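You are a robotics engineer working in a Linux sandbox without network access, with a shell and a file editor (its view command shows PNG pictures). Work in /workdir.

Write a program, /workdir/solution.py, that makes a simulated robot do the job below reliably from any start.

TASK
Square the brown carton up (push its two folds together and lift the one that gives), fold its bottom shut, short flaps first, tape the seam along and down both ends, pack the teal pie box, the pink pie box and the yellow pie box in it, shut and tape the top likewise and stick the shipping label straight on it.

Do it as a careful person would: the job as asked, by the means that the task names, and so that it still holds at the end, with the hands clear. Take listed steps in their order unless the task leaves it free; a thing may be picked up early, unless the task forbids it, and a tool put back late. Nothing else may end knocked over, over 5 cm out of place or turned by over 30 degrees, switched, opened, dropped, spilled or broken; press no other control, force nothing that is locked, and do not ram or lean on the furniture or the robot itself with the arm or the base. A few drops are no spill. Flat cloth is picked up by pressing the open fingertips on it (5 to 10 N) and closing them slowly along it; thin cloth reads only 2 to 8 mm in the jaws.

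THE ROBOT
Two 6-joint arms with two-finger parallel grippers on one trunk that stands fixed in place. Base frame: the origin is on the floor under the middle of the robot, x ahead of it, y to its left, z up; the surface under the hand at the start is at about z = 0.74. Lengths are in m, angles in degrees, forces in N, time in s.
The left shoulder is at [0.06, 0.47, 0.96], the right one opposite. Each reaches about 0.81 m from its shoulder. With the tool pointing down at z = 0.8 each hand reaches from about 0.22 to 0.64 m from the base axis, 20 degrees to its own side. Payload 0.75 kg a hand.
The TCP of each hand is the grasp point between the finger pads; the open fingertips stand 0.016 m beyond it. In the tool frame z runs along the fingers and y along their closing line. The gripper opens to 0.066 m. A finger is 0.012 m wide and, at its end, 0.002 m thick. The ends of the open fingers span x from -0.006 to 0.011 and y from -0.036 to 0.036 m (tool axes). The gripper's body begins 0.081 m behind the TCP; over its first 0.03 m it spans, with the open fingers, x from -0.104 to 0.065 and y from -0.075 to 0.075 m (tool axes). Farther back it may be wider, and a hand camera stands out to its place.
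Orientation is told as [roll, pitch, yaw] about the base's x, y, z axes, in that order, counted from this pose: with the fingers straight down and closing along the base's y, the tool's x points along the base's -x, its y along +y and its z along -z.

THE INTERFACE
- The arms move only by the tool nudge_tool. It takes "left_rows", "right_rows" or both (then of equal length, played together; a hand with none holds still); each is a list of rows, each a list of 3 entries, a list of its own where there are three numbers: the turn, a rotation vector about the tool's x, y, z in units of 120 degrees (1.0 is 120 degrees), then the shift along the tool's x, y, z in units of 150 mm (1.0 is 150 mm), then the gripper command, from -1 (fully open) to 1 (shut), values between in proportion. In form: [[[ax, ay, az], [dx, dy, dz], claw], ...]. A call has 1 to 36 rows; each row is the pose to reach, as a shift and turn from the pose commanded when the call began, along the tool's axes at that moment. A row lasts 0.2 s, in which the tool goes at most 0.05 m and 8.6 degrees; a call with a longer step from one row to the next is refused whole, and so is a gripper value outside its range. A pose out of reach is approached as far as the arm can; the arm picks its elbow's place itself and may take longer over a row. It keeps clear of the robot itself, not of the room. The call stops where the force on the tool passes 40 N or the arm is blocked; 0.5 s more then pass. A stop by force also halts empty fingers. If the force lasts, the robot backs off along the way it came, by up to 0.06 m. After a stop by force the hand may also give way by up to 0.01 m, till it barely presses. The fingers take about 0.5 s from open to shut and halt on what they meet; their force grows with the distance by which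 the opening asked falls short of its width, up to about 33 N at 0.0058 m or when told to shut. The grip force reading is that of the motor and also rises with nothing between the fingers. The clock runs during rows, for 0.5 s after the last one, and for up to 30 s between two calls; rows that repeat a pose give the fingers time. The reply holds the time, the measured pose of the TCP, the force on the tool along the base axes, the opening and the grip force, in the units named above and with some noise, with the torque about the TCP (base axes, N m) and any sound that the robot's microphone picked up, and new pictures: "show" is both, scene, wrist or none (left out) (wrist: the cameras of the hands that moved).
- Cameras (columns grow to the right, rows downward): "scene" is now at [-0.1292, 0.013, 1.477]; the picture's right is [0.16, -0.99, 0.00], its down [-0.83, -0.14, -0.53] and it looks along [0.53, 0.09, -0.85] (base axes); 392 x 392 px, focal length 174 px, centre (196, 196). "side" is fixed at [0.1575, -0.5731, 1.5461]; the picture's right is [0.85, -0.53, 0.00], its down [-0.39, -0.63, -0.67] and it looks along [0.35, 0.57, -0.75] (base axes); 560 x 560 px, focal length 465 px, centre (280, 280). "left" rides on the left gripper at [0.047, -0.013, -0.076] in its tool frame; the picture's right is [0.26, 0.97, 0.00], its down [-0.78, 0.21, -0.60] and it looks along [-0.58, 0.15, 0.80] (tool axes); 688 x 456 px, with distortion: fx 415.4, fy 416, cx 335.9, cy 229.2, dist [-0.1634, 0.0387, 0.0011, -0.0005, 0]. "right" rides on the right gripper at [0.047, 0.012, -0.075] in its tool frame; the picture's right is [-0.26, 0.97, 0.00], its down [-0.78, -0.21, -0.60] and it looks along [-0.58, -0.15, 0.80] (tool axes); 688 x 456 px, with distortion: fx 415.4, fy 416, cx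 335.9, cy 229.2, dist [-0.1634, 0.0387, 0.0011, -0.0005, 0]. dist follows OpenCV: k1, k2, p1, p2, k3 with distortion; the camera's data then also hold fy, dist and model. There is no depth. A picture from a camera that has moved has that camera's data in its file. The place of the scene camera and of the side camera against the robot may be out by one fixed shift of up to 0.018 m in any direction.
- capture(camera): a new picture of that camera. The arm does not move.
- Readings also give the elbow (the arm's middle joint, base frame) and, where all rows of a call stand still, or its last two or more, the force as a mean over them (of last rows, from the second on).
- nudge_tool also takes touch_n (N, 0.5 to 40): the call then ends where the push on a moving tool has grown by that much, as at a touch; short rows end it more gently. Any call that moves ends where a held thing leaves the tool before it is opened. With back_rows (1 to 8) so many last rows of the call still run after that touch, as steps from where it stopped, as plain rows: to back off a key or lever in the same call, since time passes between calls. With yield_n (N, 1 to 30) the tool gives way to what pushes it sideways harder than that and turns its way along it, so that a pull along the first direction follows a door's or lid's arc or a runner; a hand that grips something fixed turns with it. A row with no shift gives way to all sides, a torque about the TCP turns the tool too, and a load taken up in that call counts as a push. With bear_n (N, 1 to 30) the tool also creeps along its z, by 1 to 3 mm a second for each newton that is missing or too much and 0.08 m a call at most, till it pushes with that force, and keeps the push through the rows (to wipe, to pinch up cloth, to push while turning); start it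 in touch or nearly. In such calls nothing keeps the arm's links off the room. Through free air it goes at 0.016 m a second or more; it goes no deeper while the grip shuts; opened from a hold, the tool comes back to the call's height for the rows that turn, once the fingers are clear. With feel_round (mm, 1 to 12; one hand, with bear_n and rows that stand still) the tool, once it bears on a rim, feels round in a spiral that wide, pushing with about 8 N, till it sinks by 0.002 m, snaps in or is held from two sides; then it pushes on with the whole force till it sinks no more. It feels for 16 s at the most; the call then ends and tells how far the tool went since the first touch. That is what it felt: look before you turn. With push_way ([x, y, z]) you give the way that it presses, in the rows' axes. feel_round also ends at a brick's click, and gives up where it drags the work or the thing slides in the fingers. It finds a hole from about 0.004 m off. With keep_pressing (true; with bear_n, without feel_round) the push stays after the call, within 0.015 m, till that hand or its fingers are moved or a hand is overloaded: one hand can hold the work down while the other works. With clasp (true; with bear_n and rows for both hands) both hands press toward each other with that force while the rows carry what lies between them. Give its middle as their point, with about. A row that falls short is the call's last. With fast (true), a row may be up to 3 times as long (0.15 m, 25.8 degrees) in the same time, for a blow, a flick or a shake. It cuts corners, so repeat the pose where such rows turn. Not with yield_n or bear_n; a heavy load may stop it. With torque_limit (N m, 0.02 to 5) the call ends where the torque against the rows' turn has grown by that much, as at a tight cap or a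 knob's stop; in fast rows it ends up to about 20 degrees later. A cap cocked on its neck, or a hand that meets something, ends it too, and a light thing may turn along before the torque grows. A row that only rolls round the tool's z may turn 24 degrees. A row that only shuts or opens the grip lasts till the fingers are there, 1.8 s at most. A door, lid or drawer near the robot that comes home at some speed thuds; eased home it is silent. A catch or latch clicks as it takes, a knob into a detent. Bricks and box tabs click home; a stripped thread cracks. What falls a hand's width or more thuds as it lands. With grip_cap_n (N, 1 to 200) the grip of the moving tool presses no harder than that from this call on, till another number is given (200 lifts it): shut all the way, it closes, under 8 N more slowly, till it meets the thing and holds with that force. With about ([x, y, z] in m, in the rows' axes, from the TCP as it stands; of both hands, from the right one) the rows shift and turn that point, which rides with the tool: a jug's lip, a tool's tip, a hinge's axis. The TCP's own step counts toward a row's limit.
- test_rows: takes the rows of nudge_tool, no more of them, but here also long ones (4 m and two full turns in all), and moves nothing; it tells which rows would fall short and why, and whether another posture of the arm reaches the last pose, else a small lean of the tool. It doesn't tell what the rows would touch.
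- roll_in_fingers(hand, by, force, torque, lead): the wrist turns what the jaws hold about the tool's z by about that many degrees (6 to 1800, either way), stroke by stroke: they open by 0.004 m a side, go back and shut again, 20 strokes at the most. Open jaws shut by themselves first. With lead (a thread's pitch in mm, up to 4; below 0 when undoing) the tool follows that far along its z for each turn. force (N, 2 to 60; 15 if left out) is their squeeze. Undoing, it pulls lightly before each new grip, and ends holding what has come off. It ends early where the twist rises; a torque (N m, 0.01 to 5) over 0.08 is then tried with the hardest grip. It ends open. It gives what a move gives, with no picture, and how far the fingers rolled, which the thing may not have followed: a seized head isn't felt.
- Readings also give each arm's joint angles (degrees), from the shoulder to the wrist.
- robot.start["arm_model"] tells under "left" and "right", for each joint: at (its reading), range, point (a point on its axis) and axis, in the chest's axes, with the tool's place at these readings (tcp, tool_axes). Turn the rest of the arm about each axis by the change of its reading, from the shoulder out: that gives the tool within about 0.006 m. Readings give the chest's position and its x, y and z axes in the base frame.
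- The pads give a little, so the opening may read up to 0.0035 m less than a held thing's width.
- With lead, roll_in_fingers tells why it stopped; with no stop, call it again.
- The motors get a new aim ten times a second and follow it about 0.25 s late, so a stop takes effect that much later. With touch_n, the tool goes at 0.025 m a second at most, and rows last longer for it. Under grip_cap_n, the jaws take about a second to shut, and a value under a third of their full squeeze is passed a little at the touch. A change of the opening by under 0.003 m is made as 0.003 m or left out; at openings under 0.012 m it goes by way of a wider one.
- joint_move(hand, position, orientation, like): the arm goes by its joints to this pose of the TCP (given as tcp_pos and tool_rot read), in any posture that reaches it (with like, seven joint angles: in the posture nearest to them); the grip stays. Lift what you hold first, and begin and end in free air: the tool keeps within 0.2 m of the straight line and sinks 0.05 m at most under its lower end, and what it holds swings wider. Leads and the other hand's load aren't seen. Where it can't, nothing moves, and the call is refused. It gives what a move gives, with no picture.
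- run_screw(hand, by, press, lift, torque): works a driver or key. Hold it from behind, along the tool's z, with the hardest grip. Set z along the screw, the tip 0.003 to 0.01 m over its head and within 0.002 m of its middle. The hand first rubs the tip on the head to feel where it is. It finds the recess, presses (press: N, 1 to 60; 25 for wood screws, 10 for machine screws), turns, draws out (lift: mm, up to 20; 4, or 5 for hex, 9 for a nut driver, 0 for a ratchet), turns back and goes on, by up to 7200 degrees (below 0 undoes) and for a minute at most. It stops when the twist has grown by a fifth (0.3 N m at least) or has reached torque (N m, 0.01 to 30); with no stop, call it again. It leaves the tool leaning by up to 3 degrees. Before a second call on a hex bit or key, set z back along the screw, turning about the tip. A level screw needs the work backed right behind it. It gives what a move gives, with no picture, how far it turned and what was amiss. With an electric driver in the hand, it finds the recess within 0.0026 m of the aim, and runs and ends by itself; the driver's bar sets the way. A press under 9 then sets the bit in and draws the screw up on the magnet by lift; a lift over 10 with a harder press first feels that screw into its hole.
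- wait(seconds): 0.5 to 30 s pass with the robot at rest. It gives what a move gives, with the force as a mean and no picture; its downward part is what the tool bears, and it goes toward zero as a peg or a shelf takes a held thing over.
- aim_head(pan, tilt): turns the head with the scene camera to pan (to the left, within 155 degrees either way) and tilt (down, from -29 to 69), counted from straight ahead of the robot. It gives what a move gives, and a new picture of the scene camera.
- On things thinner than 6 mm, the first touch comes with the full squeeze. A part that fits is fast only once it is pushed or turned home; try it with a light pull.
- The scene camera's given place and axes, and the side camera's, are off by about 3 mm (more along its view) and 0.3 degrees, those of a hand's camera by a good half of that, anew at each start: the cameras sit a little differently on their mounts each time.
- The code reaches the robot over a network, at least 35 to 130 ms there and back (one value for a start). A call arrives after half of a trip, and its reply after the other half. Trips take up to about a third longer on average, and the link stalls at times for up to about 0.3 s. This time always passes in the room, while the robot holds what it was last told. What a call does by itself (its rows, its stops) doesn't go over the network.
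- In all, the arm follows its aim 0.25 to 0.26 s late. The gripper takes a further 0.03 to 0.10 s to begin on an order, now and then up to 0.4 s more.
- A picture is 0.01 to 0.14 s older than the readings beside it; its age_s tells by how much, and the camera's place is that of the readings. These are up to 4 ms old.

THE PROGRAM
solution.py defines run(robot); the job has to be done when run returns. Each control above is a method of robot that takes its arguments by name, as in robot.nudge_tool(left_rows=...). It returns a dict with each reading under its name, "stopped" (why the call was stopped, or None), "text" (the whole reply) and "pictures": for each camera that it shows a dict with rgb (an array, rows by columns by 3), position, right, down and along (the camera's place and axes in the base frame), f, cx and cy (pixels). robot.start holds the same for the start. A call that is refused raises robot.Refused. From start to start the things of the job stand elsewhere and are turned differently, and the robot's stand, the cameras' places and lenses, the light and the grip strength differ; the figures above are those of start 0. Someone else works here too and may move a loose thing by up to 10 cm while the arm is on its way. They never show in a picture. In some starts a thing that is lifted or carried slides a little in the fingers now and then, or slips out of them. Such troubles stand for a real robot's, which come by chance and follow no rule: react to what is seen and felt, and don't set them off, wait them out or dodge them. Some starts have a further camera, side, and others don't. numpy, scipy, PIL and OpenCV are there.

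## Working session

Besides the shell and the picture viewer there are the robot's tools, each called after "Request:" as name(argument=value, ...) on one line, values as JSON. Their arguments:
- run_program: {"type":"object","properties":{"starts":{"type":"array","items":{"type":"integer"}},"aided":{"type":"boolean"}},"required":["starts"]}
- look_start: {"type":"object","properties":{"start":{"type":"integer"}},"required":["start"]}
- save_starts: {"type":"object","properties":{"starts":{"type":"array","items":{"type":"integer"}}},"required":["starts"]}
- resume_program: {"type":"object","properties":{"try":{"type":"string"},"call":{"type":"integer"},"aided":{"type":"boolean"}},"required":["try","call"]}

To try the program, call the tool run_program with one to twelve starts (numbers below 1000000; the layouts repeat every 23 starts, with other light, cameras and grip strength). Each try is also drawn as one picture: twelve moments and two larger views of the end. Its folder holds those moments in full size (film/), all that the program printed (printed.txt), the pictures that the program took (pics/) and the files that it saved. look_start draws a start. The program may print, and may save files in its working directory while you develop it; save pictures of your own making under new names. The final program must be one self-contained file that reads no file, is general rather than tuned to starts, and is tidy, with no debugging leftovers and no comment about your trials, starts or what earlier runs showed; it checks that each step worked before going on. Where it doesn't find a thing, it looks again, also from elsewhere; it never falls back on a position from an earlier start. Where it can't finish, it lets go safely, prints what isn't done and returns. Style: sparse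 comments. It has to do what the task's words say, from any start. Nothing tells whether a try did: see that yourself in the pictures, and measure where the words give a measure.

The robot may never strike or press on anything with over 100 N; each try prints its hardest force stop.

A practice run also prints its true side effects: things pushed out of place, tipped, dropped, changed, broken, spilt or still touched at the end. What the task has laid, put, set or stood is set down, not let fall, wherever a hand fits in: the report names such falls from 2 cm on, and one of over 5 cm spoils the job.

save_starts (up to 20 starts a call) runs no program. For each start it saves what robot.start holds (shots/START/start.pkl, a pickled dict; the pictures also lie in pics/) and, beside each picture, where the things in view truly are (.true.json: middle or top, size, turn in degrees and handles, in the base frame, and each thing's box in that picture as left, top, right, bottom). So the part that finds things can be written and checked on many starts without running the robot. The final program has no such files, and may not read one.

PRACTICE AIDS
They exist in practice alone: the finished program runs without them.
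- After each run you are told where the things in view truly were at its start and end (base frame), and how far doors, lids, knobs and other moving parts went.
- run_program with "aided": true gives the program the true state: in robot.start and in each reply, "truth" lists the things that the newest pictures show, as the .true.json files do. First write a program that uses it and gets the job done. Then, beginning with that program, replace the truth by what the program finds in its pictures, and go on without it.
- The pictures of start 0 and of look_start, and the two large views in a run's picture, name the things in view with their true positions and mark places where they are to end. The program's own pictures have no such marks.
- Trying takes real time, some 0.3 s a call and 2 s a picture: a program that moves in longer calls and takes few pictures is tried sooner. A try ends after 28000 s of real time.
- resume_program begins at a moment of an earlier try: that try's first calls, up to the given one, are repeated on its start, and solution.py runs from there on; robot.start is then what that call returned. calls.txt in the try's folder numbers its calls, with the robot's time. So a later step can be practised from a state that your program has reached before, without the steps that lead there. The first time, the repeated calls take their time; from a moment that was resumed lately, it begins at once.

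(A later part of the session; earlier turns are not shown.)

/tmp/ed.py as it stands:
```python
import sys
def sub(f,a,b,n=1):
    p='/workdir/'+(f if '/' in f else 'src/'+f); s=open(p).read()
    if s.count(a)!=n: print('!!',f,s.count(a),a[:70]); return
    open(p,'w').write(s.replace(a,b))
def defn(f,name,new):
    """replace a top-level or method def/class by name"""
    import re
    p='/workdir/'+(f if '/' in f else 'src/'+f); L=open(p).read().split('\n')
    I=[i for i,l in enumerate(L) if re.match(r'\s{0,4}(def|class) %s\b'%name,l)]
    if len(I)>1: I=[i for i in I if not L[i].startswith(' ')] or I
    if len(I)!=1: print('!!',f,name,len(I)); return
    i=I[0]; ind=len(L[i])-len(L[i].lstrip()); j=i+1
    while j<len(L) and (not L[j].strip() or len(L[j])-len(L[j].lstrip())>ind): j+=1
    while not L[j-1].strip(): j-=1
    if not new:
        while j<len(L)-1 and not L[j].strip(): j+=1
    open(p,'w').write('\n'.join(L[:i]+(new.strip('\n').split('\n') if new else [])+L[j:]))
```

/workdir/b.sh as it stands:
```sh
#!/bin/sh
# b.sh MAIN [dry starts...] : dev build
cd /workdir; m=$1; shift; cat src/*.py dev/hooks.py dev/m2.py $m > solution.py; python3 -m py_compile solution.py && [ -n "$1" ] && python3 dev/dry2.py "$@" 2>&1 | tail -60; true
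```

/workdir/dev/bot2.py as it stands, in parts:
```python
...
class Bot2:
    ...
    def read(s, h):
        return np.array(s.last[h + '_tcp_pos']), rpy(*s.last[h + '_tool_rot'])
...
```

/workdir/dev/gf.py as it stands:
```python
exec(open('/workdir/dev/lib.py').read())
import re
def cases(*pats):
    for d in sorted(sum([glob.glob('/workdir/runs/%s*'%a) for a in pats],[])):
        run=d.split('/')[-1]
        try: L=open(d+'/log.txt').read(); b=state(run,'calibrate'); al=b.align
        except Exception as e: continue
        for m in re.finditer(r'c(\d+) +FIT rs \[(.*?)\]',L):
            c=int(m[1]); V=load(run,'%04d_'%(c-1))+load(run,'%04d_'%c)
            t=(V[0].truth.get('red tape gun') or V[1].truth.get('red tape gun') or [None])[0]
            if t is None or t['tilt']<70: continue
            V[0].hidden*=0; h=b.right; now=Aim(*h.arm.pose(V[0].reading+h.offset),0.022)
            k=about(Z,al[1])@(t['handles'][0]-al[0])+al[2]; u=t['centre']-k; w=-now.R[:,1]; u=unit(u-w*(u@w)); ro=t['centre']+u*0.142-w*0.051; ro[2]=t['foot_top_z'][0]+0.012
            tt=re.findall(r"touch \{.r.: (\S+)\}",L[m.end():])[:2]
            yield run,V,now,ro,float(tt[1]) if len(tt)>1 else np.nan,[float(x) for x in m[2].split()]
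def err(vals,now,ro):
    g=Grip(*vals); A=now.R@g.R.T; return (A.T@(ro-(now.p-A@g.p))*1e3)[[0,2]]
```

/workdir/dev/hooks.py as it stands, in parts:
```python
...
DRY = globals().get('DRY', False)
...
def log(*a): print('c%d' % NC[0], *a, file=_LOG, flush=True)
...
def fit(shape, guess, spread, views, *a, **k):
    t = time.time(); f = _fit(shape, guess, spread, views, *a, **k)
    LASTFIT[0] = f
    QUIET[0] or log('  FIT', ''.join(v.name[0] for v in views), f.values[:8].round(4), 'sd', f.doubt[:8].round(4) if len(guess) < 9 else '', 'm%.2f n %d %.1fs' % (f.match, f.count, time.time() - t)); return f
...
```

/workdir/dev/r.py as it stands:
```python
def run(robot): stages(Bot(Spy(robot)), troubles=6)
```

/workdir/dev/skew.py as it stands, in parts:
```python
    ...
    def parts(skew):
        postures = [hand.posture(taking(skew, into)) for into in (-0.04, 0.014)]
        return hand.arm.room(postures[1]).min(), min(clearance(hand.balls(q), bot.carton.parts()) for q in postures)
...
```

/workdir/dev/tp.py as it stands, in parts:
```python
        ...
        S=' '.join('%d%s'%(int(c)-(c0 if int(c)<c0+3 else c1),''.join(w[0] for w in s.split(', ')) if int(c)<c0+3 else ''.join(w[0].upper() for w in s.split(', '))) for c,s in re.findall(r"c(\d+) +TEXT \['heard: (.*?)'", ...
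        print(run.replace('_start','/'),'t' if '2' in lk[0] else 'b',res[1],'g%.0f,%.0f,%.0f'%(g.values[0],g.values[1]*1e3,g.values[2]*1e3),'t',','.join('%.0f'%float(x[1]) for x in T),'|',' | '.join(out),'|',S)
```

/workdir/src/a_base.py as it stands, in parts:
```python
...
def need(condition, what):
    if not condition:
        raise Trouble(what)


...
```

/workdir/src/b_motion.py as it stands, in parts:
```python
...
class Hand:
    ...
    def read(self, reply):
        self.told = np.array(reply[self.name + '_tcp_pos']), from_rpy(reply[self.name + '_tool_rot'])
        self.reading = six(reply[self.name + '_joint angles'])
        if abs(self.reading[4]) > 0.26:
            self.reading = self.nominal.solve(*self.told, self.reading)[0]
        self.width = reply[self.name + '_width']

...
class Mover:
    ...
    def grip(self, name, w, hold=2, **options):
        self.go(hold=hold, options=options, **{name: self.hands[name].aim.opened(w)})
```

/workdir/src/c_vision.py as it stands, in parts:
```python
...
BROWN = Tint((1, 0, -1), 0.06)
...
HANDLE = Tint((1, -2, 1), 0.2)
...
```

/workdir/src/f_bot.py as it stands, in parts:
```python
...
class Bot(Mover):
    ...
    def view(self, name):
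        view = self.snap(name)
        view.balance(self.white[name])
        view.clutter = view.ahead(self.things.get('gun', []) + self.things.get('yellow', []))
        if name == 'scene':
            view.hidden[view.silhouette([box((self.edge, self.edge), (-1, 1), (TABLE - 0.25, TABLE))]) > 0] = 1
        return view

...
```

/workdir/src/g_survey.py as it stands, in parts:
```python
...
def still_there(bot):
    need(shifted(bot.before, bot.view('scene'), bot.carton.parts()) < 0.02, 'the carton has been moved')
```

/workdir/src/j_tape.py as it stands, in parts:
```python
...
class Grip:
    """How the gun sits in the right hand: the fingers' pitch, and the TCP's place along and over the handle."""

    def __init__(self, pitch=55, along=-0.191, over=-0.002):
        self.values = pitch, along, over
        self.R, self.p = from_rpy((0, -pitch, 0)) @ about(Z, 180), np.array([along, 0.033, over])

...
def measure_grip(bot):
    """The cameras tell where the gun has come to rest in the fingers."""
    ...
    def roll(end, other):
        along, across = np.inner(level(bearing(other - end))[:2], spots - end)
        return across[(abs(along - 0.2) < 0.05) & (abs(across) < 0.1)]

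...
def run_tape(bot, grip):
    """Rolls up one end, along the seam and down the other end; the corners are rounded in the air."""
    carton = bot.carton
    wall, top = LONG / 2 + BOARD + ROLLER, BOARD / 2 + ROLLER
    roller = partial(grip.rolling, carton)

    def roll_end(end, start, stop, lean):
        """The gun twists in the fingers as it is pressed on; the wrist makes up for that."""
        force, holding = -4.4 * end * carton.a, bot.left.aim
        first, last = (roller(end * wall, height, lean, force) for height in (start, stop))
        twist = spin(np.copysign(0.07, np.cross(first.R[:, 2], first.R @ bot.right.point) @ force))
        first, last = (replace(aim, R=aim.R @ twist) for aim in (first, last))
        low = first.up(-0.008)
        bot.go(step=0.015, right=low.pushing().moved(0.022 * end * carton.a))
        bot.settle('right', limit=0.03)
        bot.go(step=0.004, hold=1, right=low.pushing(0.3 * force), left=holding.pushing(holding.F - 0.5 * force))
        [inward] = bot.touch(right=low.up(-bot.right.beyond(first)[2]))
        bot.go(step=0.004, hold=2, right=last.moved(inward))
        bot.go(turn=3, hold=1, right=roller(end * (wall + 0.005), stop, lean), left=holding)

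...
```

View /tmp/m.png

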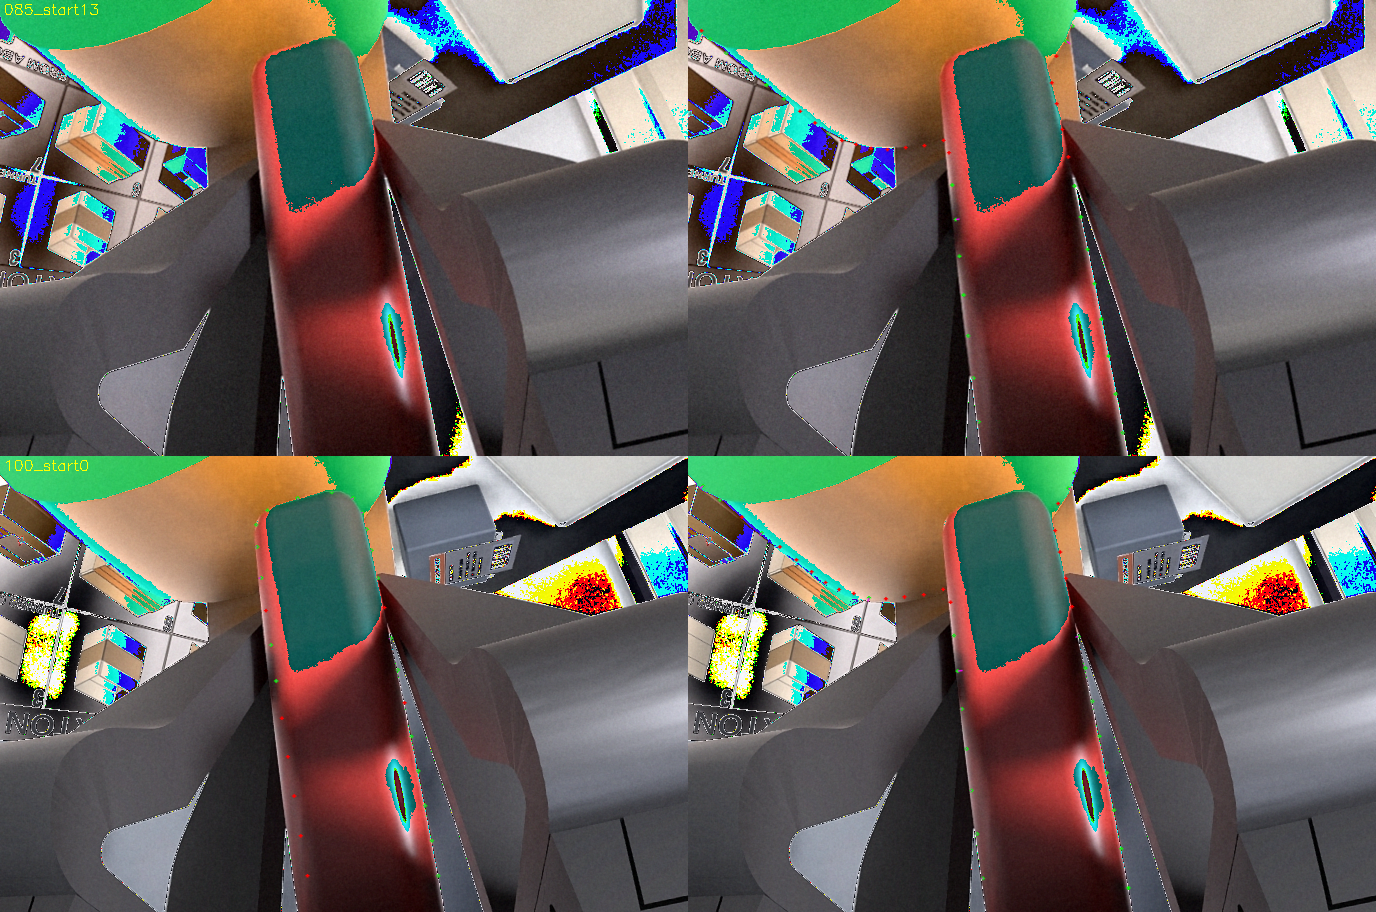

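```bash
cd /workdir && export OMP_NUM_THREADS=1 && cat > /tmp/a.py <<'E'
exec(open('/workdir/dev/gf.py').read())
RE=(0.03, 0.015, 0.008, 0.004, 0.002); E={}
for run,V,now,ro,tt,old in cases('07','08','09','100','111'):
    P=lambda x: Grip(*x).parts(now); H=lambda x:P(x)[1:]; G=np.array((53.5,-0.193,-0.003)); R={}
    for n,d in dict(o=(0,0,0),p=(12,0,0),m=(-12,0,0),a=(0,.015,0),b=(0,-.015,0)).items():
        if run<'085' and n!='o': continue
        f=fit(H,G+d,(8,.008,.006),V,HANDLE,RE); g=fit(P,f.values,(2,.0005,.002),V,BROWN,RE[2:]); g.match=f.match; R[n+('old' if run<'085' else '')]=g
        if n=='o' and (abs(err(g.values,now,ro)).max()>7 or f.match<.5): print(run,err(f.values,now,ro).round(),err(g.values,now,ro).round(),g.values,'%.2f'%f.match,old)
    for k,f in R.items(): E.setdefault(k,[]).append(np.r_[err(f.values,now,ro),f.match,f.values*[1,1e3,1e3]])
for k,e in E.items(): e=np.array(e); print(k,len(e),'mean',e.mean(0).round(1),'sd',e.std(0).round(1),'min',e.min(0).round(2)[:3],'max',e.max(0).round(1)[:3])
E
python3 /tmp/a.py; grep -n "RED" src/*.py
```

```text
074_start3 [27. -1.] [27. -1.] [51.5884 -0.1882 -0.0071] 0.76 [51.5902, -0.1829, -0.0037]
074_start6 [28. -7.] [ 29. -12.] [33.946  -0.1858 -0.0028] 0.74 [33.5288, -0.1853, -0.0007]
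074_start7 [ 27. -11.] [27.  1.] [53.1946 -0.1866 -0.0067] 0.71 [52.0865, -0.186, -0.0035]
075_start12 [29.  7.] [29.  9.] [50.0671 -0.1913 -0.0085] 0.73 [49.3844, -0.188, -0.0079]
075_start12 [28.  7.] [28.  8.] [49.94   -0.1911 -0.009 ] 0.71 [49.9677, -0.1885, -0.0081]
075_start12 [27.  4.] [27.  3.] [45.3257 -0.1915 -0.0115] 0.74 [45.1588, -0.1906, -0.0105]
075_start12 [28.  7.] [28.  7.] [49.2775 -0.1906 -0.0101] 0.74 [49.2344, -0.1882, -0.0092]
075_start17 [33. -3.] [32.  6.] [49.4524 -0.1887 -0.0124] 0.75 [48.4724, -0.1844, -0.0097]
075_start17 [32. -1.] [32.  7.] [49.5107 -0.1894 -0.0127] 0.72 [49.2552, -0.1837, -0.0084]
075_start19 [30. -1.] [30.  6.] [49.3259 -0.1884 -0.0113] 0.74 [49.1144, -0.1827, -0.0074]
075_start19 [30.  1.] [30.  4.] [49.6637 -0.1898 -0.0107] 0.75 [49.3052, -0.1838, -0.0095]
075_start8 [29. -1.] [29. -4.] [38.1672 -0.1888 -0.0082] 0.75 [37.6131, -0.1883, -0.0049]
075_start8 [29.  7.] [ 30. -11.] [32.3865 -0.1892 -0.0075] 0.69 [33.1741, -0.1884, -0.0054]
076_start15 [31.  1.] [32. -7.] [35.1109 -0.188  -0.0096] 0.81 [35.1687, -0.1878, -0.0079]
076_start15 [29. -1.] [30. -2.] [38.3925 -0.1863 -0.0098] 0.82 [38.497, -0.1852, -0.008]
076_start17 [33. -1.] [32.  8.] [49.7511 -0.1898 -0.0123] 0.74 [48.3433, -0.1826, -0.0086]
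076_start19 [28.  4.] [28.  7.] [50.2303 -0.1895 -0.0099] 0.73 [49.6829, -0.1835, -0.0082]
076_start20 [31.  1.] [30.  6.] [49.6944 -0.1898 -0.0117] 0.76 [49.7168, -0.191, -0.0092]
076_start20 [29.  2.] [29.  4.] [49.0802 -0.1897 -0.0136] 0.72 [48.442, -0.1768, -0.0107]
077_start15 [31.  9.] [31. -5.] [31.8291 -0.1844 -0.0081] 0.80 [31.6453, -0.1852, -0.0067]
077_start15 [30. 11.] [31. -7.] [30.0609 -0.1835 -0.0065] 0.69 [29.5021, -0.183, -0.0067]
077_start17 [33. -2.] [32.  7.] [50.0665 -0.1883 -0.0114] 0.77 [49.2626, -0.1836, -0.0099]
077_start17 [32. -8.] [31.  2.] [48.9405 -0.1895 -0.0139] 0.74 [48.7777, -0.1831, -0.0097]
077_start3 [31.  4.] [31.  5.] [49.4396 -0.1907 -0.0112] 0.76 [49.127, -0.1854, -0.008]
077_start3 [29.  4.] [29.  5.] [49.7439 -0.1904 -0.0113] 0.81 [49.4588, -0.1881, -0.0099]
077_start3 [30.  1.] [30.  3.] [49.2227 -0.1905 -0.0115] 0.75 [49.2068, -0.1867, -0.0102]
078_start0 [28. -2.] [28.  2.] [49.7784 -0.1881 -0.0112] 0.77 [49.2088, -0.1878, -0.0094]
078_start1 [32.  7.] [ 32. -11.] [25.305  -0.1816 -0.0078] 0.79 [25.043, -0.1816, -0.0074]
078_start1 [33.  9.] [ 33. -10.] [25.6282 -0.1851 -0.007 ] 0.73 [24.8945, -0.1849, -0.0074]
078_start1 [32.  6.] [ 32. -14.] [24.89   -0.1838 -0.007 ] 0.74 [24.5309, -0.1838, -0.0069]
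078_start1 [32. -1.] [ 32. -14.] [24.7269 -0.1838 -0.0081] 0.71 [24.3977, -0.1837, -0.0077]
078_start10 [30.  1.] [30.  5.] [50.3389 -0.1866 -0.0105] 0.75 [50.0979, -0.1874, -0.009]
078_start10 [30. -1.] [30.  4.] [49.6812 -0.1875 -0.0111] 0.74 [49.0309, -0.1881, -0.0101]
078_start10 [32. -2.] [31.  3.] [49.9881 -0.1939 -0.0107] 0.72 [49.347, -0.1916, -0.0074]
078_start19 [29.  3.] [29.  6.] [49.4239 -0.1846 -0.0106] 0.75 [49.2042, -0.1859, -0.0093]
078_start19 [30.  0.] [30.  4.] [49.9466 -0.1873 -0.0107] 0.71 [49.6426, -0.1829, -0.0083]
078_start2 [28.  5.] [28. -0.] [42.7204 -0.1851 -0.0128] 0.76 [42.956, -0.1784, -0.0125]
078_start2 [30.  5.] [30.  4.] [48.5428 -0.1859 -0.0132] 0.76 [48.3763, -0.1837, -0.0131]
078_start3 [30.  1.] [30.  4.] [49.5088 -0.1909 -0.0111] 0.76 [49.2996, -0.1884, -0.0079]
078_start3 [30.  6.] [30.  2.] [49.444  -0.1888 -0.0116] 0.77 [49.0969, -0.1733, -0.0093]
078_start4 [31. -2.] [31.  4.] [50.0118 -0.1896 -0.0106] 0.74 [50.0564, -0.1891, -0.01]
078_start5 [30.  6.] [31. -7.] [32.7288 -0.1887 -0.0089] 0.76 [33.2887, -0.1888, -0.0078]
078_start5 [29.  5.] [29.  0.] [39.6776 -0.1906 -0.0113] 0.80 [39.4059, -0.1746, -0.0107]
080_start0 [27. -3.] [27.  1.] [49.7544 -0.187  -0.0119] 0.74 [48.7012, -0.1867, -0.0093]
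080_start0 [27. -1.] [28. -3.] [52.5782 -0.1933 -0.0059] 0.74 [51.8762, -0.1919, -0.003]
080_start1 [28.  1.] [28.  2.] [50.2791 -0.1845 -0.0122] 0.75 [50.1096, -0.1834, -0.0101]
080_start1 [27.  1.] [27. -2.] [49.9274 -0.1846 -0.0124] 0.75 [49.6781, -0.1815, -0.0101]
080_start10 [28. -5.] [28. -0.] [49.6196 -0.1864 -0.0112] 0.71 [49.3066, -0.1868, -0.0101]
080_start10 [27. -4.] [27. -1.] [50.2579 -0.1859 -0.0105] 0.75 [50.1458, -0.1828, -0.0082]
080_start10 [27. -1.] [27.  0.] [49.8242 -0.1866 -0.0112] 0.70 [49.98, -0.187, -0.0076]
080_start3 [26.  0.] [26.  1.] [49.393  -0.1932 -0.011 ] 0.77 [49.4092, -0.1919, -0.0095]
080_start3 [31.  2.] [31.  3.] [54.5541 -0.1937 -0.0035] 0.73 [54.2184, -0.187, -0.0018]
080_start3 [27.  1.] [27. -0.] [49.1678 -0.1906 -0.0119] 0.74 [49.082, -0.1868, -0.01]
080_start4 [28. -5.] [28.  1.] [50.0249 -0.1868 -0.0097] 0.74 [49.0406, -0.1835, -0.0088]
080_start4 [27. -4.] [27.  0.] [49.7834 -0.1872 -0.0109] 0.71 [48.9368, -0.1877, -0.0091]
080_start4 [27. -6.] [27. -2.] [49.3098 -0.187  -0.0112] 0.74 [49.3814, -0.1874, -0.0088]
080_start6 [30.  9.] [31.  6.] [64.5745 -0.1888  0.0216] 0.68 [63.3292, -0.1846, 0.0244]
080_start6 [ 26. -15.] [27. -3.] [50.5144 -0.188  -0.0103] 0.74 [48.9585, -0.1818, -0.0022]
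080_start6 [27. -2.] [27. -2.] [49.1205 -0.1907 -0.0123] 0.68 [48.5176, -0.1884, -0.0096]
080_start7 [ 27. -11.] [27.  7.] [53.612  -0.1889 -0.007 ] 0.77 [51.5671, -0.1884, -0.0037]
080_start7 [ 27. -12.] [26.  8.] [52.4966 -0.1879 -0.0104] 0.76 [50.781, -0.1876, -0.0096]
080_start7 [ 27. -12.] [27. -1.] [50.1712 -0.189  -0.0115] 0.78 [50.3302, -0.1895, -0.0093]
080_start9 [27. -1.] [27.  4.] [50.381  -0.1876 -0.01  ] 0.78 [50.55, -0.1845, -0.0096]
080_start9 [29.  6.] [29.  4.] [49.5689 -0.1878 -0.0118] 0.80 [49.8293, -0.1868, -0.0111]
080_start9 [29.  7.] [30.  3.] [49.3005 -0.1918 -0.0107] 0.72 [49.6571, -0.1886, -0.0105]
081_start10 [ 8. -1.] [8. 1.] [50.4528 -0.1876 -0.0097] 0.70 [49.9122, -0.1874, -0.0076]
081_start9 [ 9. -0.] [9. 3.] [50.6474 -0.1896 -0.0092] 0.80 [49.8434, -0.189, -0.0091]
082_start3 [9. 2.] [9. 0.] [47.8222 -0.1955 -0.0128] 0.74 [47.8744, -0.1935, -0.0111]
082_start3 [10.  1.] [11. -2.] [52.9175 -0.1936 -0.0051] 0.84 [53.2477, -0.1907, -0.0029]
082_start9 [10. -1.] [9. 2.] [49.5013 -0.1881 -0.0117] 0.70 [48.7162, -0.1832, -0.011]
082_start9 [11.  2.] [12.  3.] [54.5609 -0.1919 -0.0035] 0.78 [55.143, -0.192, -0.0019]
111_start121 [1. 5.] [1. 8.] [54.613  -0.1937 -0.0024] 0.81 [54.9809, -0.192, -0.0016]
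oold 77 mean [  25.4    0.8    0.7   47.3 -188.9   -9.3] sd [9.1 5.2 0.  7.7 2.9 4.5] min [ -1.52 -14.21   0.68] max [33.2  8.7  0.8]
o 76 mean [  -0.6   -0.     0.8   53.8 -193.3   -4.3] sd [0.9 2.6 0.1 0.7 1.8 1.2] min [-3.05 -4.63  0.62] max [1.5 8.3 0.9]
p 76 mean [  -0.6    0.     0.8   53.8 -193.3   -4.3] sd [0.9 2.5 0.1 0.7 1.8 1.2] min [-2.84 -4.61  0.62] max [1.5 8.5 0.9]
m 76 mean [  -0.6   -0.     0.8   53.8 -193.3   -4.3] sd [0.9 2.6 0.1 0.7 1.8 1.2] min [-2.96 -4.64  0.62] max [1.5 8.3 0.9]
a 76 mean [  -0.4    0.1    0.8   53.8 -193.1   -4.2] sd [0.9 2.6 0.1 0.7 1.7 1.2] min [-2.78 -4.51  0.63] max [1.8 8.5 0.9]
b 76 mean [  -0.8   -0.2    0.8   53.8 -193.5   -4.3] sd [0.9 2.6 0.1 0.7 1.8 1.2] min [-3.19 -4.7   0.59] max [1.3 8.2 0.9]
src/c_vision.py:14:RED = Tint((1, -0.5, -0.5), 0.17)
src/j_tape.py:84:    found = fit(lambda values: Grip(*values).parts(bot.right.now), Grip().values, (8, 0.008, 0.006), views, RED,
src/j_tape.py:118:    coloured = (view.share(RED) > RED.share) > grown(view.silhouette(view.ahead(bot.carton.parts())), 5)
```

```bash
cd /workdir && export OMP_NUM_THREADS=1 && python3 - <<'E'
exec(open('/workdir/dev/ed.py').read())
defn('j_tape','measure_grip','''def measure_grip(bot):
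    """The cameras tell where the gun has come to rest in the fingers: by its handle first, then with its roll."""
    views = [bot.view('right'), bot.view('scene')]
    views[0].hidden *= 0

    def parts(values):
        return Grip(*values).parts(bot.right.now)

    handle = fit(lambda values: parts(values)[1:], Grip().values, (8, 0.008, 0.006), views, HANDLE,
                 (0.03, 0.015, 0.008, 0.004, 0.002))
    pitch, along, over = fit(parts, handle.values, (2, 0.0005, 0.002), views, BROWN, (0.008, 0.004, 0.002)).values
    need(handle.match > 0.45 and 40 < pitch < 62 and -0.013 < over < 0.009, 'the tape gun sits badly in the fingers')
    return Grip(pitch, along, over)
''')
E
cat dev/ed.py; grep -n -A14 "^def measure_grip" src/j_tape.py | tail -4; grep -rhn "grasp_force" dev/*.py | head -5 | cut -c1-200; grep -l -i "grasp\|grip [0-9]" runs/0[78]*/log.txt runs/0[78]*/printed.txt | head -3
```

```text
import sys
def sub(f,a,b,n=1):
    p='/workdir/'+(f if '/' in f else 'src/'+f.replace('.py','')+'.py'); s=open(p).read()
    if s.count(a)!=n: print('!!',f,s.count(a),a[:70]); return
    open(p,'w').write(s.replace(a,b))
def defn(f,name,new):
    """replace a top-level or method def/class by name"""
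    import re
    p='/workdir/'+(f if '/' in f else 'src/'+f.replace('.py','')+'.py'); L=open(p).read().split('\n')
    I=[i for i,l in enumerate(L) if re.match(r'\s{0,4}(def|class) %s\b'%name,l)]
    if len(I)>1: I=[i for i in I if not L[i].startswith(' ')] or I
    if len(I)!=1: print('!!',f,name,len(I)); return
    i=I[0]; ind=len(L[i])-len(L[i].lstrip()); j=i+1
    while j<len(L) and (not L[j].strip() or len(L[j])-len(L[j].lstrip())>ind): j+=1
    while not L[j-1].strip(): j-=1
    if not new:
        while j<len(L)-1 and not L[j].strip(): j+=1
    open(p,'w').write('\n'.join(L[:i]+(new.strip('\n').split('\n') if new else [])+L[j:]))
91-    need(handle.match > 0.45 and 40 < pitch < 62 and -0.013 < over < 0.009, 'the tape gun sits badly in the fingers')
92-    return Grip(pitch, along, over)
93-
94-
31:            log(tag, 'c%d t%.1f' % (s.n, s.last['t']), h[0], 'p', p.round(3), 'rpy', to_rpy(R).round(), 'dp', ((p - cp) * 1000).round(1), 'dR', np.degrees(rv(R @ cR.T)).round(1), 'F', s.last[h + '_
23:        s.p, s.R = s.arm.fk(s.qm + s.dq); s.width = r[n + '_width']; s.force = np.array(r[n + '_wrist_force']); s.grip = r[n + '_grasp_force']
7:        print(h,s[h+'_tcp_pos'],'z bearing %.1f'%np.degrees(np.arctan2(R[1,2],R[0,2])),R[:,0].round(3),s[h+'_width'],s[h+'_grasp_force'])
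```

```bash
cd /workdir && export OMP_NUM_THREADS=1 && python3 - <<'E'
exec(open('/workdir/dev/ed.py').read())
sub('b_motion',"        self.width = reply[self.name + '_width']","        self.width, self.squeeze = reply[self.name + '_width'], reply[self.name + '_grasp_force']")
sub('j_tape',"pitch=55, along=-0.191, over=-0.002","pitch=54, along=-0.193, over=-0.003")
sub('j_tape',"    roller = partial(grip.rolling, carton)\n","    roller = partial(grip.rolling, carton)\n    push = np.interp(bot.right.squeeze, (20, 28), (3.1, 4.4))  # more would lever the fingers open\n")
sub('j_tape',"-4.4 * end * carton.a","-push * end * carton.a")
open('dev/hooks.py','a').write('''_mgrip = measure_grip
def measure_grip(bot):
    QUIET[0] = 1
    try: g = _mgrip(bot)
    finally: QUIET[0] = 0; f = LASTFIT[0]; DRY or log('  FIT rs', f.values.round(4), 'sq %.1f w %.1f m%.2f' % (bot.right.squeeze, bot.right.width * 1e3, f.match))
    return g
''')
sub('dev/tp.py',"print(run.replace('_start','/'),","print(run.replace('_start','/'),*re.findall(r'sq \\S+',m[0]),")
E
grep -n "grasp_force\|_width\|measure_grip" dev/dry2.py dev/dryhooks.py | cut -c1-260; grep -H -A3 "shifted 0.0[2-9]\|shifted 0.[1-9]" runs/0[89]*/log.txt runs/1*/log.txt | grep -v FIT | sed 's/  */ /g; s/runs.//; s/.log.txt//' | cut -c1-170; sed -n '/^def look(/,/^def shifted/p' src/g_survey.py
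```

```text
dev/dry2.py:15:                q=b.q-b.offset; p,R=b.nominal.pose(q); d[h+'_tcp_pos']=p.tolist(); d[h+'_tool_rot']=G['to_rpy'](R).tolist(); d[h+'_joint angles']=np.degrees(np.insert(q,2,0)).tolist(); d[h+'_width']=G['dry_width'](b)
dev/dryhooks.py:15:    def measure_grip(bot): return Grip(float(os.environ['PITCH']))
dev/dryhooks.py:23:def dry_width(h):
080_start3:c561 shifted 0.053
080_start3-c565 TROUBLE open_for_packing the carton has been moved [2183, 2144, 1295]
080_start3-c575 look open_for_packing s0.86 | exp 343 -38 0.04 92 -48 2 0 2 | got 349 -40 -0.47 93 -48 2 2 0 | true 349 -42 -0.19 93 -46 -0.30 1 -0 1.00
080_start3-c580 look pack_pies s0.86 | exp 349 -40 -0.47 93 -48 2 2 0 | got 349 -40 -0.42 92 -48 2 2 2 | true 349 -42 -0.19 93 -46 -0.30 1 -0 1.00
--
085_start13:c451 shifted 0.020
085_start13-c464 look open_for_packing s0.84 | exp 381 -38 -0.03 92 -48 2 2 2 | got 380 -38 0.03 92 -48 2 2 2 | true 380 -39 -0.07 93 -46 0.10 0.40 -0 1.00
085_start13-c464 inside ['teal', 'pink', 'yellow'] [[75, 2, 23], [-74, 5, 23], [0, 1, 20]]
085_start13-c464 KEEP pack_pies real 804
--
091_start14:c620 shifted 0.200
091_start14-c625 DROP [0.33 0.1831 0.7945]
091_start14-c625 TROUBLE open_for_packing dropped [2360, 2330, 2343, 2696]
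091_start14-c628 TEXT ['heard: thud']
--
111_start120:c474 shifted 0.028
111_start120-c478 TROUBLE open_for_packing the carton has been moved [2391, 2352, 1344]
111_start120-c488 look open_for_packing s0.91 | exp 341 -38 -0.04 92 -48 2 0 2 | got 343 -39 -0.38 92 -48 2 0 2 | true 343 -41 -0.24 93 -46 -0.10 0 -0 1.00
111_start120-c493 look pack_pies s0.92 | exp 343 -39 -0.38 92 -48 2 0 2 | got 343 -39 -0.39 92 -48 2 0 2 | true 343 -41 -0.24 93 -46 -0.10 0 -0 1.00
--
111_start121:c454 shifted 0.027
111_start121-c458 TROUBLE open_for_packing the carton has been moved [2391, 2352, 1344]
111_start121-c468 look open_for_packing s0.81 | exp 372 -34 -0.93 92 -48 0 0 0 | got 375 -34 -1 92 -48 0 0 0 | true 375 -36 -1 93 -45 -1 0.70 -0 1.00
111_start121-c473 look pack_pies s0.80 | exp 375 -34 -1 92 -48 0 0 0 | got 374 -34 -1 92 -48 0 0 0 | true 375 -36 -1 93 -45 -1 0.70 -0 1.00
--
111_start121:c1008 shifted 0.021
111_start121-c1008 GUN TROUBLE the carton has been moved
111_start121-c1016 find gun 678 -585 -10 m0.70 | err 1 -3 -0.32
111_start121-c1016 TROUBLE shut_tape2 the carton has been moved [2172, 1344]
def look(bot, *names, also=()):
    """Measures the carton with the scene camera and those of the named hands, which move off it for that."""
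    for name in sorted(names, key=lambda name: norm(bot.hands[name].tip - bot.carton.centre)):
        bot.face(name, bot.carton.centre, 0.42, -21 if name == 'left' else 32, 5)
    views = [bot.view(name) for name in ('scene', *names)]
    results = [recognise(views, bot.carton)]
    if results[0][0] < 0.6:
        votes = evidence(views[0], BROWN)
        for guess in [bot.carton, *bot.carton.variants(), *also]:
            places = [(guess.x, guess.y, guess.yaw + by) for by in range(-45, 46, 9)]
            place = search(views[0], votes, lambda values: guess.like(*values).parts(), places, 0.15, 0.008)[1]
            results.append(recognise(views, guess.like(*place)))
    score, carton = max(results, key=lambda result: result[0])
    need(score > 0.3, 'the carton was not recognised')
    bot.carton, bot.before = carton, views[0]
    return views


def shifted(before, after, parts):
```

```bash
cd /workdir && export OMP_NUM_THREADS=1 && sed -i "s/bot.carton.parts()) < 0.02, 'the carton has been moved'/bot.carton.parts()) < 0.035, 'the carton has been moved'/" src/g_survey.py; grep -h "LAG\|HANG\|on top" runs/111_*/log.txt | cut -d' ' -f2- | tr '\n' ';'; echo; ./b.sh dev/r.py 3 | tail -3 | cut -c1-200
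```

```text
LAG 9;LAG -12;LAG -8;LAG -13;LAG -6;LAG -4;HANG 0 0.1 -3 m1.00;on top 2 38 0.34 | true 3 37 0.22;on top 4 38 0.17 | true 3 37 0.10;LAG 7;LAG -15;LAG -12;LAG -17;LAG -9;LAG -1;HANG -8 -7.3 -5 m1.00;on top 0 38 0.36 | true 1 38 0.98;on top 2 38 0.28 | true 1 38 1;LAG -1;LAG -15;LAG -10;LAG -12;LAG -6;LAG 3;HANG -24 -24.3 -3 m1.00;on top 5 36 0.06 | true 6 34 0.54;on top 6 36 -0.09 | true 6 35 0.57;LAG 10;LAG -13;LAG -4;LAG -13;LAG -6;LAG -2;HANG 0 0.1 0 m1.00;on top 2 38 0.04 | true 3 37 -0.35;on top 3 37 0.01 | true 3 36 0.35;LAG 4;LAG -14;LAG -12;LAG -18;LAG -8;LAG -3;LAG 6;LAG -10;LAG -11;LAG -14;LAG -8;LAG -1;HANG 0 0.5 -2 m1.00;on top 5 39 -0.77 | true 4 37 -0.15;on top 5 39 -0.76 | true 4 37 -0.15;
The carton is packed, taped and labelled.
3 c648 T/calibrati:1170 relbow 29 | calibrati:1171 relbow 29 | T/look:1320 lelbow 29 | T/hold_flap:1785 lelbow 25 | hold_flap:1786 lelbow 31 | take_gun:1908 r:gun -11 | take_pie:2320 l:teal -16 l:pink
```

Request:
run_program(starts=[121,123,124,125], aided=true)

```text
start 121: the program ran to its end; ended at 1157 s after 697 calls; force stops 0; side effects: none; picture: runs/118_start121/film.png
truly, at the start (base frame, m): brown carton middle [0.451, -0.12, 0.742], turned -81.0 degrees; pie box middle [0.379, 0.225, 0.762], turned -95.0 degrees; brown carton inside top [0.407, -0.127, 0.818], turned -81.0 degrees; pie box middle [0.459, 0.218, 0.762], turned -95.0 degrees; pie box middle [0.538, 0.211, 0.762], turned -95.0 degrees; shipping label middle [0.663, 0.181, 0.815], turned -102.0 degrees; order tray middle [0.459, 0.218, 0.745], turned 175.0 degrees; brown carton left bottom flap middle [0.363, -0.103, 0.748], turned to 0.0 degrees (shut 90.0, open 0.0); brown carton front bottom flap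 middle [0.364, -0.134, 0.742], turned to 0.0 degrees (shut 90.0, open 0.0); brown carton left wall middle [0.447, -0.09, 0.748], turned to 2.0 degrees (shut 90.0, open 0.0); brown carton back bottom flap middle [0.387, -0.282, 0.751], turned to 0.0 degrees (shut 90.0, open 0.0); brown carton left top flap middle [0.53, -0.077, 0.748], turned to 0.0 degrees (shut 90.0, open 0.0); label feeder middle [0.689, 0.176, 0.777], turned -102.0 degrees; brown carton back wall middle [0.475, -0.268, 0.751], turned to 178.0 degrees (shut 90.0, open 0.0); brown carton front top flap middle [0.539, -0.106, 0.742], turned to 0.0 degrees (shut 90.0, open 0.0)
truly, at the end (base frame, m): brown carton middle [0.353, -0.184, 0.792], turned 151.0 degrees; pie box middle [0.453, -0.155, 0.765], turned -115.0 degrees; brown carton inside top [0.391, -0.117, 0.748], turned 151.0 degrees; pie box middle [0.319, -0.081, 0.765], turned -115.0 degrees; pie box middle [0.385, -0.116, 0.762], turned -120.0 degrees; shipping label middle [0.409, -0.084, 0.845], turned -118.0 degrees; red tape gun middle [0.535, -0.517, 0.773], turned -11.0 degrees; brown carton front top flap middle [0.372, -0.151, 0.843], turned to 90.2 degrees (shut 90.0, open 0.0); tool tray middle [0.537, -0.51, 0.745], turned -98.0 degrees; brown carton left top flap middle [0.447, -0.15, 0.839], turned to 90.0 degrees (shut 90.0, open 0.0); order tray middle [0.459, 0.218, 0.745], turned 175.0 degrees; brown carton left wall middle [0.481, -0.167, 0.792], turned to 87.4 degrees (shut 90.0, open 0.0); brown carton right top flap middle [0.328, -0.081, 0.839], turned to 90.0 degrees (shut 90.0, open 0.0); brown carton back top flap middle [0.404, -0.08, 0.843], turned to 90.3 degrees (shut 90.0, open 0.0)
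truly, parts that move: brown carton left bottom flap turns from 90 (shut) to 0 (open) degrees: 0 at the start, 0 to 124.2 on the way, 89.7 at the end; brown carton front bottom flap turns from 90 (shut) to 0 (open) degrees: 0 at the start, -2.2 to 90.3 on the way, 90 at the end; brown carton left wall turns from 90 (shut) to 0 (open) degrees: 2 at the start, 2 to 125 on the way, 87.4 at the end; brown carton back bottom flap turns from 90 (shut) to 0 (open) degrees: 0 at the start, -2.1 to 90.3 on the way, 90 at the end; brown carton left top flap turns from 90 (shut) to 0 (open) degrees: 0 at the start, 0 to 126.5 on the way, 90 at the end; brown carton back wall turns from 90 (shut) to 0 (open) degrees: 178 at the start, 55 to 178 on the way, 92.6 at the end; brown carton front top flap turns from 90 (shut) to 0 (open) degrees: 0 at the start, -50.7 to 90.3 on the way, 90.2 at the end; brown carton back top flap turns from 90 (shut) to 0 (open) degrees: 0 at the start, -1.8 to 90.3 on the way, 90.3 at the end
The carton is packed, taped and labelled.

start 123: the program ran to its end; ended at 1252 s after 727 calls; force stops 0; side effects: none; picture: runs/118_start123/film.png
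truly, at the start (base frame, m): pie box middle [0.367, 0.152, 0.762], turned -21.0 degrees; brown carton inside top [0.319, -0.083, 0.818], turned -91.0 degrees; pie box middle [0.395, 0.227, 0.762], turned -21.0 degrees; pie box middle [0.424, 0.301, 0.762], turned -21.0 degrees; shipping label middle [0.597, 0.147, 0.815], turned -99.0 degrees; brown carton left wall middle [0.364, -0.053, 0.748], turned to 2.0 degrees (shut 90.0, open 0.0); brown carton left bottom flap middle [0.279, -0.052, 0.748], turned to 0.0 degrees (shut 90.0, open 0.0); brown carton front bottom flap middle [0.275, -0.082, 0.742], turned to 0.0 degrees (shut 90.0, open 0.0); brown carton left top flap middle [0.449, -0.054, 0.748], turned to 0.0 degrees (shut 90.0, open 0.0); brown carton front top flap middle [0.452, -0.084, 0.742], turned to 0.0 degrees (shut 90.0, open 0.0); brown carton back wall middle [0.362, -0.233, 0.751], turned to 178.0 degrees (shut 90.0, open 0.0); brown carton back bottom flap middle [0.273, -0.232, 0.751], turned to 0.0 degrees (shut 90.0, open 0.0); order tray middle [0.395, 0.227, 0.745], turned -111.0 degrees; brown carton back top flap middle [0.451, -0.234, 0.751], turned to 0.0 degrees (shut 90.0, open 0.0); brown carton right wall middle [0.362, -0.263, 0.744], turned to 2.0 degrees (shut 90.0, open 0.0); brown carton right bottom flap middle [0.277, -0.262, 0.744], turned to -0.0 degrees (shut 90.0, open 0.0)
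truly, at the end (base frame, m): brown carton middle [0.357, -0.178, 0.792], turned 149.0 degrees; pie box middle [0.456, -0.152, 0.765], turned -122.0 degrees; brown carton inside top [0.396, -0.112, 0.748], turned 149.0 degrees; pie box middle [0.33, -0.072, 0.765], turned -116.0 degrees; pie box middle [0.394, -0.11, 0.762], turned -121.0 degrees; shipping label middle [0.411, -0.077, 0.845], turned -120.0 degrees; red tape gun middle [0.477, -0.483, 0.773], turned -15.0 degrees; tool tray middle [0.477, -0.48, 0.745], turned -105.0 degrees; brown carton front top flap middle [0.377, -0.145, 0.843], turned to 90.2 degrees (shut 90.0, open 0.0); brown carton left top flap middle [0.452, -0.146, 0.839], turned to 90.0 degrees (shut 90.0, open 0.0); order tray middle [0.395, 0.227, 0.745], turned -111.0 degrees; brown carton left wall middle [0.486, -0.164, 0.792], turned to 87.4 degrees (shut 90.0, open 0.0); brown carton back top flap middle [0.41, -0.075, 0.843], turned to 90.3 degrees (shut 90.0, open 0.0); brown carton right top flap middle [0.335, -0.074, 0.839], turned to 90.0 degrees (shut 90.0, open 0.0)
truly, parts that move: brown carton left wall turns from 90 (shut) to 0 (open) degrees: 2 at the start, 2 to 125.5 on the way, 87.4 at the end; brown carton left bottom flap turns from 90 (shut) to 0 (open) degrees: 0 at the start, 0 to 123.7 on the way, 89.7 at the end; brown carton front bottom flap turns from 90 (shut) to 0 (open) degrees: 0 at the start, -1.6 to 90.3 on the way, 90 at the end; brown carton left top flap turns from 90 (shut) to 0 (open) degrees: 0 at the start, 0 to 128.8 on the way, 90 at the end; brown carton front top flap turns from 90 (shut) to 0 (open) degrees: 0 at the start, -50 to 90.3 on the way, 90.2 at the end; brown carton back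 wall turns from 90 (shut) to 0 (open) degrees: 178 at the start, 54.5 to 178 on the way, 92.6 at the end; brown carton back bottom flap turns from 90 (shut) to 0 (open) degrees: 0 at the start, -3.3 to 90.3 on the way, 90 at the end; brown carton back top flap turns from 90 (shut) to 0 (open) degrees: 0 at the start, -1 to 90.3 on the way, 90.3 at the end
The carton is packed, taped and labelled.

start 124: the program ran to its end; ended at 1155 s after 704 calls; force stops 0; side effects: none; picture: runs/118_start124/film.png
truly, at the start (base frame, m): brown carton middle [0.429, -0.1, 0.742], turned -103.0 degrees; pie box middle [0.448, 0.114, 0.762], turned -2.0 degrees; brown carton inside top [0.386, -0.09, 0.818], turned -103.0 degrees; pie box middle [0.451, 0.194, 0.762], turned -2.0 degrees; pie box middle [0.453, 0.274, 0.762], turned -2.0 degrees; shipping label middle [0.67, 0.162, 0.815], turned -119.0 degrees; brown carton left wall middle [0.436, -0.071, 0.748], turned to 2.0 degrees (shut 90.0, open 0.0); brown carton back wall middle [0.395, -0.246, 0.751], turned to 178.0 degrees (shut 90.0, open 0.0); brown carton front bottom flap middle [0.343, -0.08, 0.742], turned to 0.0 degrees (shut 90.0, open 0.0); brown carton left bottom flap middle [0.353, -0.052, 0.748], turned to 0.0 degrees (shut 90.0, open 0.0); brown carton back bottom flap middle [0.309, -0.226, 0.751], turned to 0.0 degrees (shut 90.0, open 0.0); brown carton front top flap middle [0.516, -0.12, 0.742], turned to 0.0 degrees (shut 90.0, open 0.0); brown carton left top flap middle [0.519, -0.09, 0.748], turned to 0.0 degrees (shut 90.0, open 0.0); brown carton back top flap middle [0.482, -0.266, 0.751], turned to 0.0 degrees (shut 90.0, open 0.0); order tray middle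 [0.451, 0.194, 0.745], turned -92.0 degrees; label feeder middle [0.692, 0.149, 0.777], turned -119.0 degrees
truly, at the end (base frame, m): brown carton middle [0.362, -0.18, 0.792], turned 150.0 degrees; pie box middle [0.459, -0.156, 0.765], turned 58.0 degrees; brown carton inside top [0.4, -0.114, 0.748], turned 150.0 degrees; pie box middle [0.333, -0.078, 0.765], turned -117.0 degrees; pie box middle [0.399, -0.116, 0.762], turned -120.0 degrees; shipping label middle [0.416, -0.077, 0.845], turned -119.0 degrees; red tape gun middle [0.527, -0.491, 0.773], turned -15.0 degrees; tool tray middle [0.526, -0.486, 0.745], turned -104.0 degrees; brown carton front top flap middle [0.381, -0.147, 0.843], turned to 90.2 degrees (shut 90.0, open 0.0); brown carton left top flap middle [0.456, -0.147, 0.839], turned to 90.0 degrees (shut 90.0, open 0.0); brown carton left wall middle [0.49, -0.165, 0.792], turned to 87.4 degrees (shut 90.0, open 0.0); order tray middle [0.451, 0.194, 0.745], turned -92.0 degrees; brown carton back top flap middle [0.414, -0.077, 0.843], turned to 90.3 degrees (shut 90.0, open 0.0); brown carton right top flap middle [0.338, -0.077, 0.839], turned to 90.0 degrees (shut 90.0, open 0.0)
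truly, parts that move: brown carton left wall turns from 90 (shut) to 0 (open) degrees: 2 at the start, 2 to 124.3 on the way, 87.4 at the end; brown carton back wall turns from 90 (shut) to 0 (open) degrees: 178 at the start, 55.7 to 178 on the way, 92.6 at the end; brown carton front bottom flap turns from 90 (shut) to 0 (open) degrees: 0 at the start, -1.5 to 90.3 on the way, 90 at the end; brown carton left bottom flap turns from 90 (shut) to 0 (open) degrees: 0 at the start, 0 to 122.9 on the way, 89.7 at the end; brown carton back bottom flap turns from 90 (shut) to 0 (open) degrees: 0 at the start, -4.8 to 90.3 on the way, 90 at the end; brown carton front top flap turns from 90 (shut) to 0 (open) degrees: 0 at the start, -50.1 to 90.3 on the way, 90.2 at the end; brown carton left top flap turns from 90 (shut) to 0 (open) degrees: 0 at the start, 0 to 124 on the way, 90 at the end; brown carton back top flap turns from 90 (shut) to 0 (open) degrees: 0 at the start, -2.5 to 90.3 on the way, 90.3 at the end
The carton is packed, taped and labelled.

start 125: the program ran to its end; ended at 1201 s after 712 calls; force stops 0; side effects: none; picture: runs/118_start125/film.png
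truly, at the start (base frame, m): brown carton middle [0.374, -0.115, 0.742], turned -76.0 degrees; pie box middle [0.364, 0.15, 0.762], turned -26.0 degrees; brown carton inside top [0.331, -0.126, 0.818], turned -76.0 degrees; pie box middle [0.4, 0.222, 0.762], turned -26.0 degrees; pie box middle [0.435, 0.294, 0.762], turned -26.0 degrees; shipping label middle [0.609, 0.121, 0.815], turned -102.0 degrees; order tray middle [0.4, 0.222, 0.745], turned -116.0 degrees; brown carton left bottom flap middle [0.285, -0.106, 0.748], turned to 0.0 degrees (shut 90.0, open 0.0); brown carton left wall middle [0.367, -0.085, 0.748], turned to 2.0 degrees (shut 90.0, open 0.0); brown carton front bottom flap middle [0.288, -0.136, 0.742], turned to 0.0 degrees (shut 90.0, open 0.0); label feeder middle [0.635, 0.115, 0.777], turned -102.0 degrees; brown carton left top flap middle [0.449, -0.065, 0.748], turned to 0.0 degrees (shut 90.0, open 0.0); brown carton front top flap middle [0.46, -0.093, 0.742], turned to 0.0 degrees (shut 90.0, open 0.0); brown carton back bottom flap middle [0.325, -0.282, 0.751], turned to 0.0 degrees (shut 90.0, open 0.0); brown carton back wall middle [0.411, -0.26, 0.751], turned to 178.0 degrees (shut 90.0, open 0.0); brown carton right bottom flap middle [0.336, -0.31, 0.744], turned to -0.0 degrees (shut 90.0, open 0.0)
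truly, at the end (base frame, m): brown carton middle [0.357, -0.179, 0.792], turned 150.0 degrees; pie box middle [0.455, -0.15, 0.765], turned -122.0 degrees; brown carton inside top [0.395, -0.113, 0.748], turned 150.0 degrees; pie box middle [0.328, -0.074, 0.765], turned -116.0 degrees; pie box middle [0.39, -0.115, 0.762], turned -119.0 degrees; shipping label middle [0.412, -0.079, 0.845], turned -121.0 degrees; red tape gun middle [0.503, -0.538, 0.773], turned 2.0 degrees; tool tray middle [0.502, -0.538, 0.745], turned -88.0 degrees; brown carton front top flap middle [0.376, -0.146, 0.843], turned to 90.2 degrees (shut 90.0, open 0.0); brown carton left top flap middle [0.451, -0.147, 0.839], turned to 90.0 degrees (shut 90.0, open 0.0); order tray middle [0.4, 0.222, 0.745], turned -116.0 degrees; brown carton left wall middle [0.485, -0.165, 0.792], turned to 87.4 degrees (shut 90.0, open 0.0); brown carton back top flap middle [0.409, -0.076, 0.843], turned to 90.3 degrees (shut 90.0, open 0.0); brown carton right top flap middle [0.334, -0.075, 0.839], turned to 90.0 degrees (shut 90.0, open 0.0)
truly, parts that move: brown carton left bottom flap turns from 90 (shut) to 0 (open) degrees: 0 at the start, 0 to 122.3 on the way, 89.7 at the end; brown carton left wall turns from 90 (shut) to 0 (open) degrees: 2 at the start, 2 to 123.2 on the way, 87.4 at the end; brown carton front bottom flap turns from 90 (shut) to 0 (open) degrees: 0 at the start, -1.8 to 90.3 on the way, 90 at the end; brown carton left top flap turns from 90 (shut) to 0 (open) degrees: 0 at the start, 0 to 125.1 on the way, 90 at the end; brown carton front top flap turns from 90 (shut) to 0 (open) degrees: 0 at the start, -50.9 to 90.3 on the way, 90.2 at the end; brown carton back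 bottom flap turns from 90 (shut) to 0 (open) degrees: 0 at the start, -2.4 to 90.3 on the way, 90 at the end; brown carton back wall turns from 90 (shut) to 0 (open) degrees: 178 at the start, 56.8 to 178 on the way, 92.6 at the end; brown carton right bottom flap turns from 90 (shut) to 0 (open) degrees: -0 at the start, -0 to 108 on the way, 89.7 at the end
The carton is packed, taped and labelled.
```

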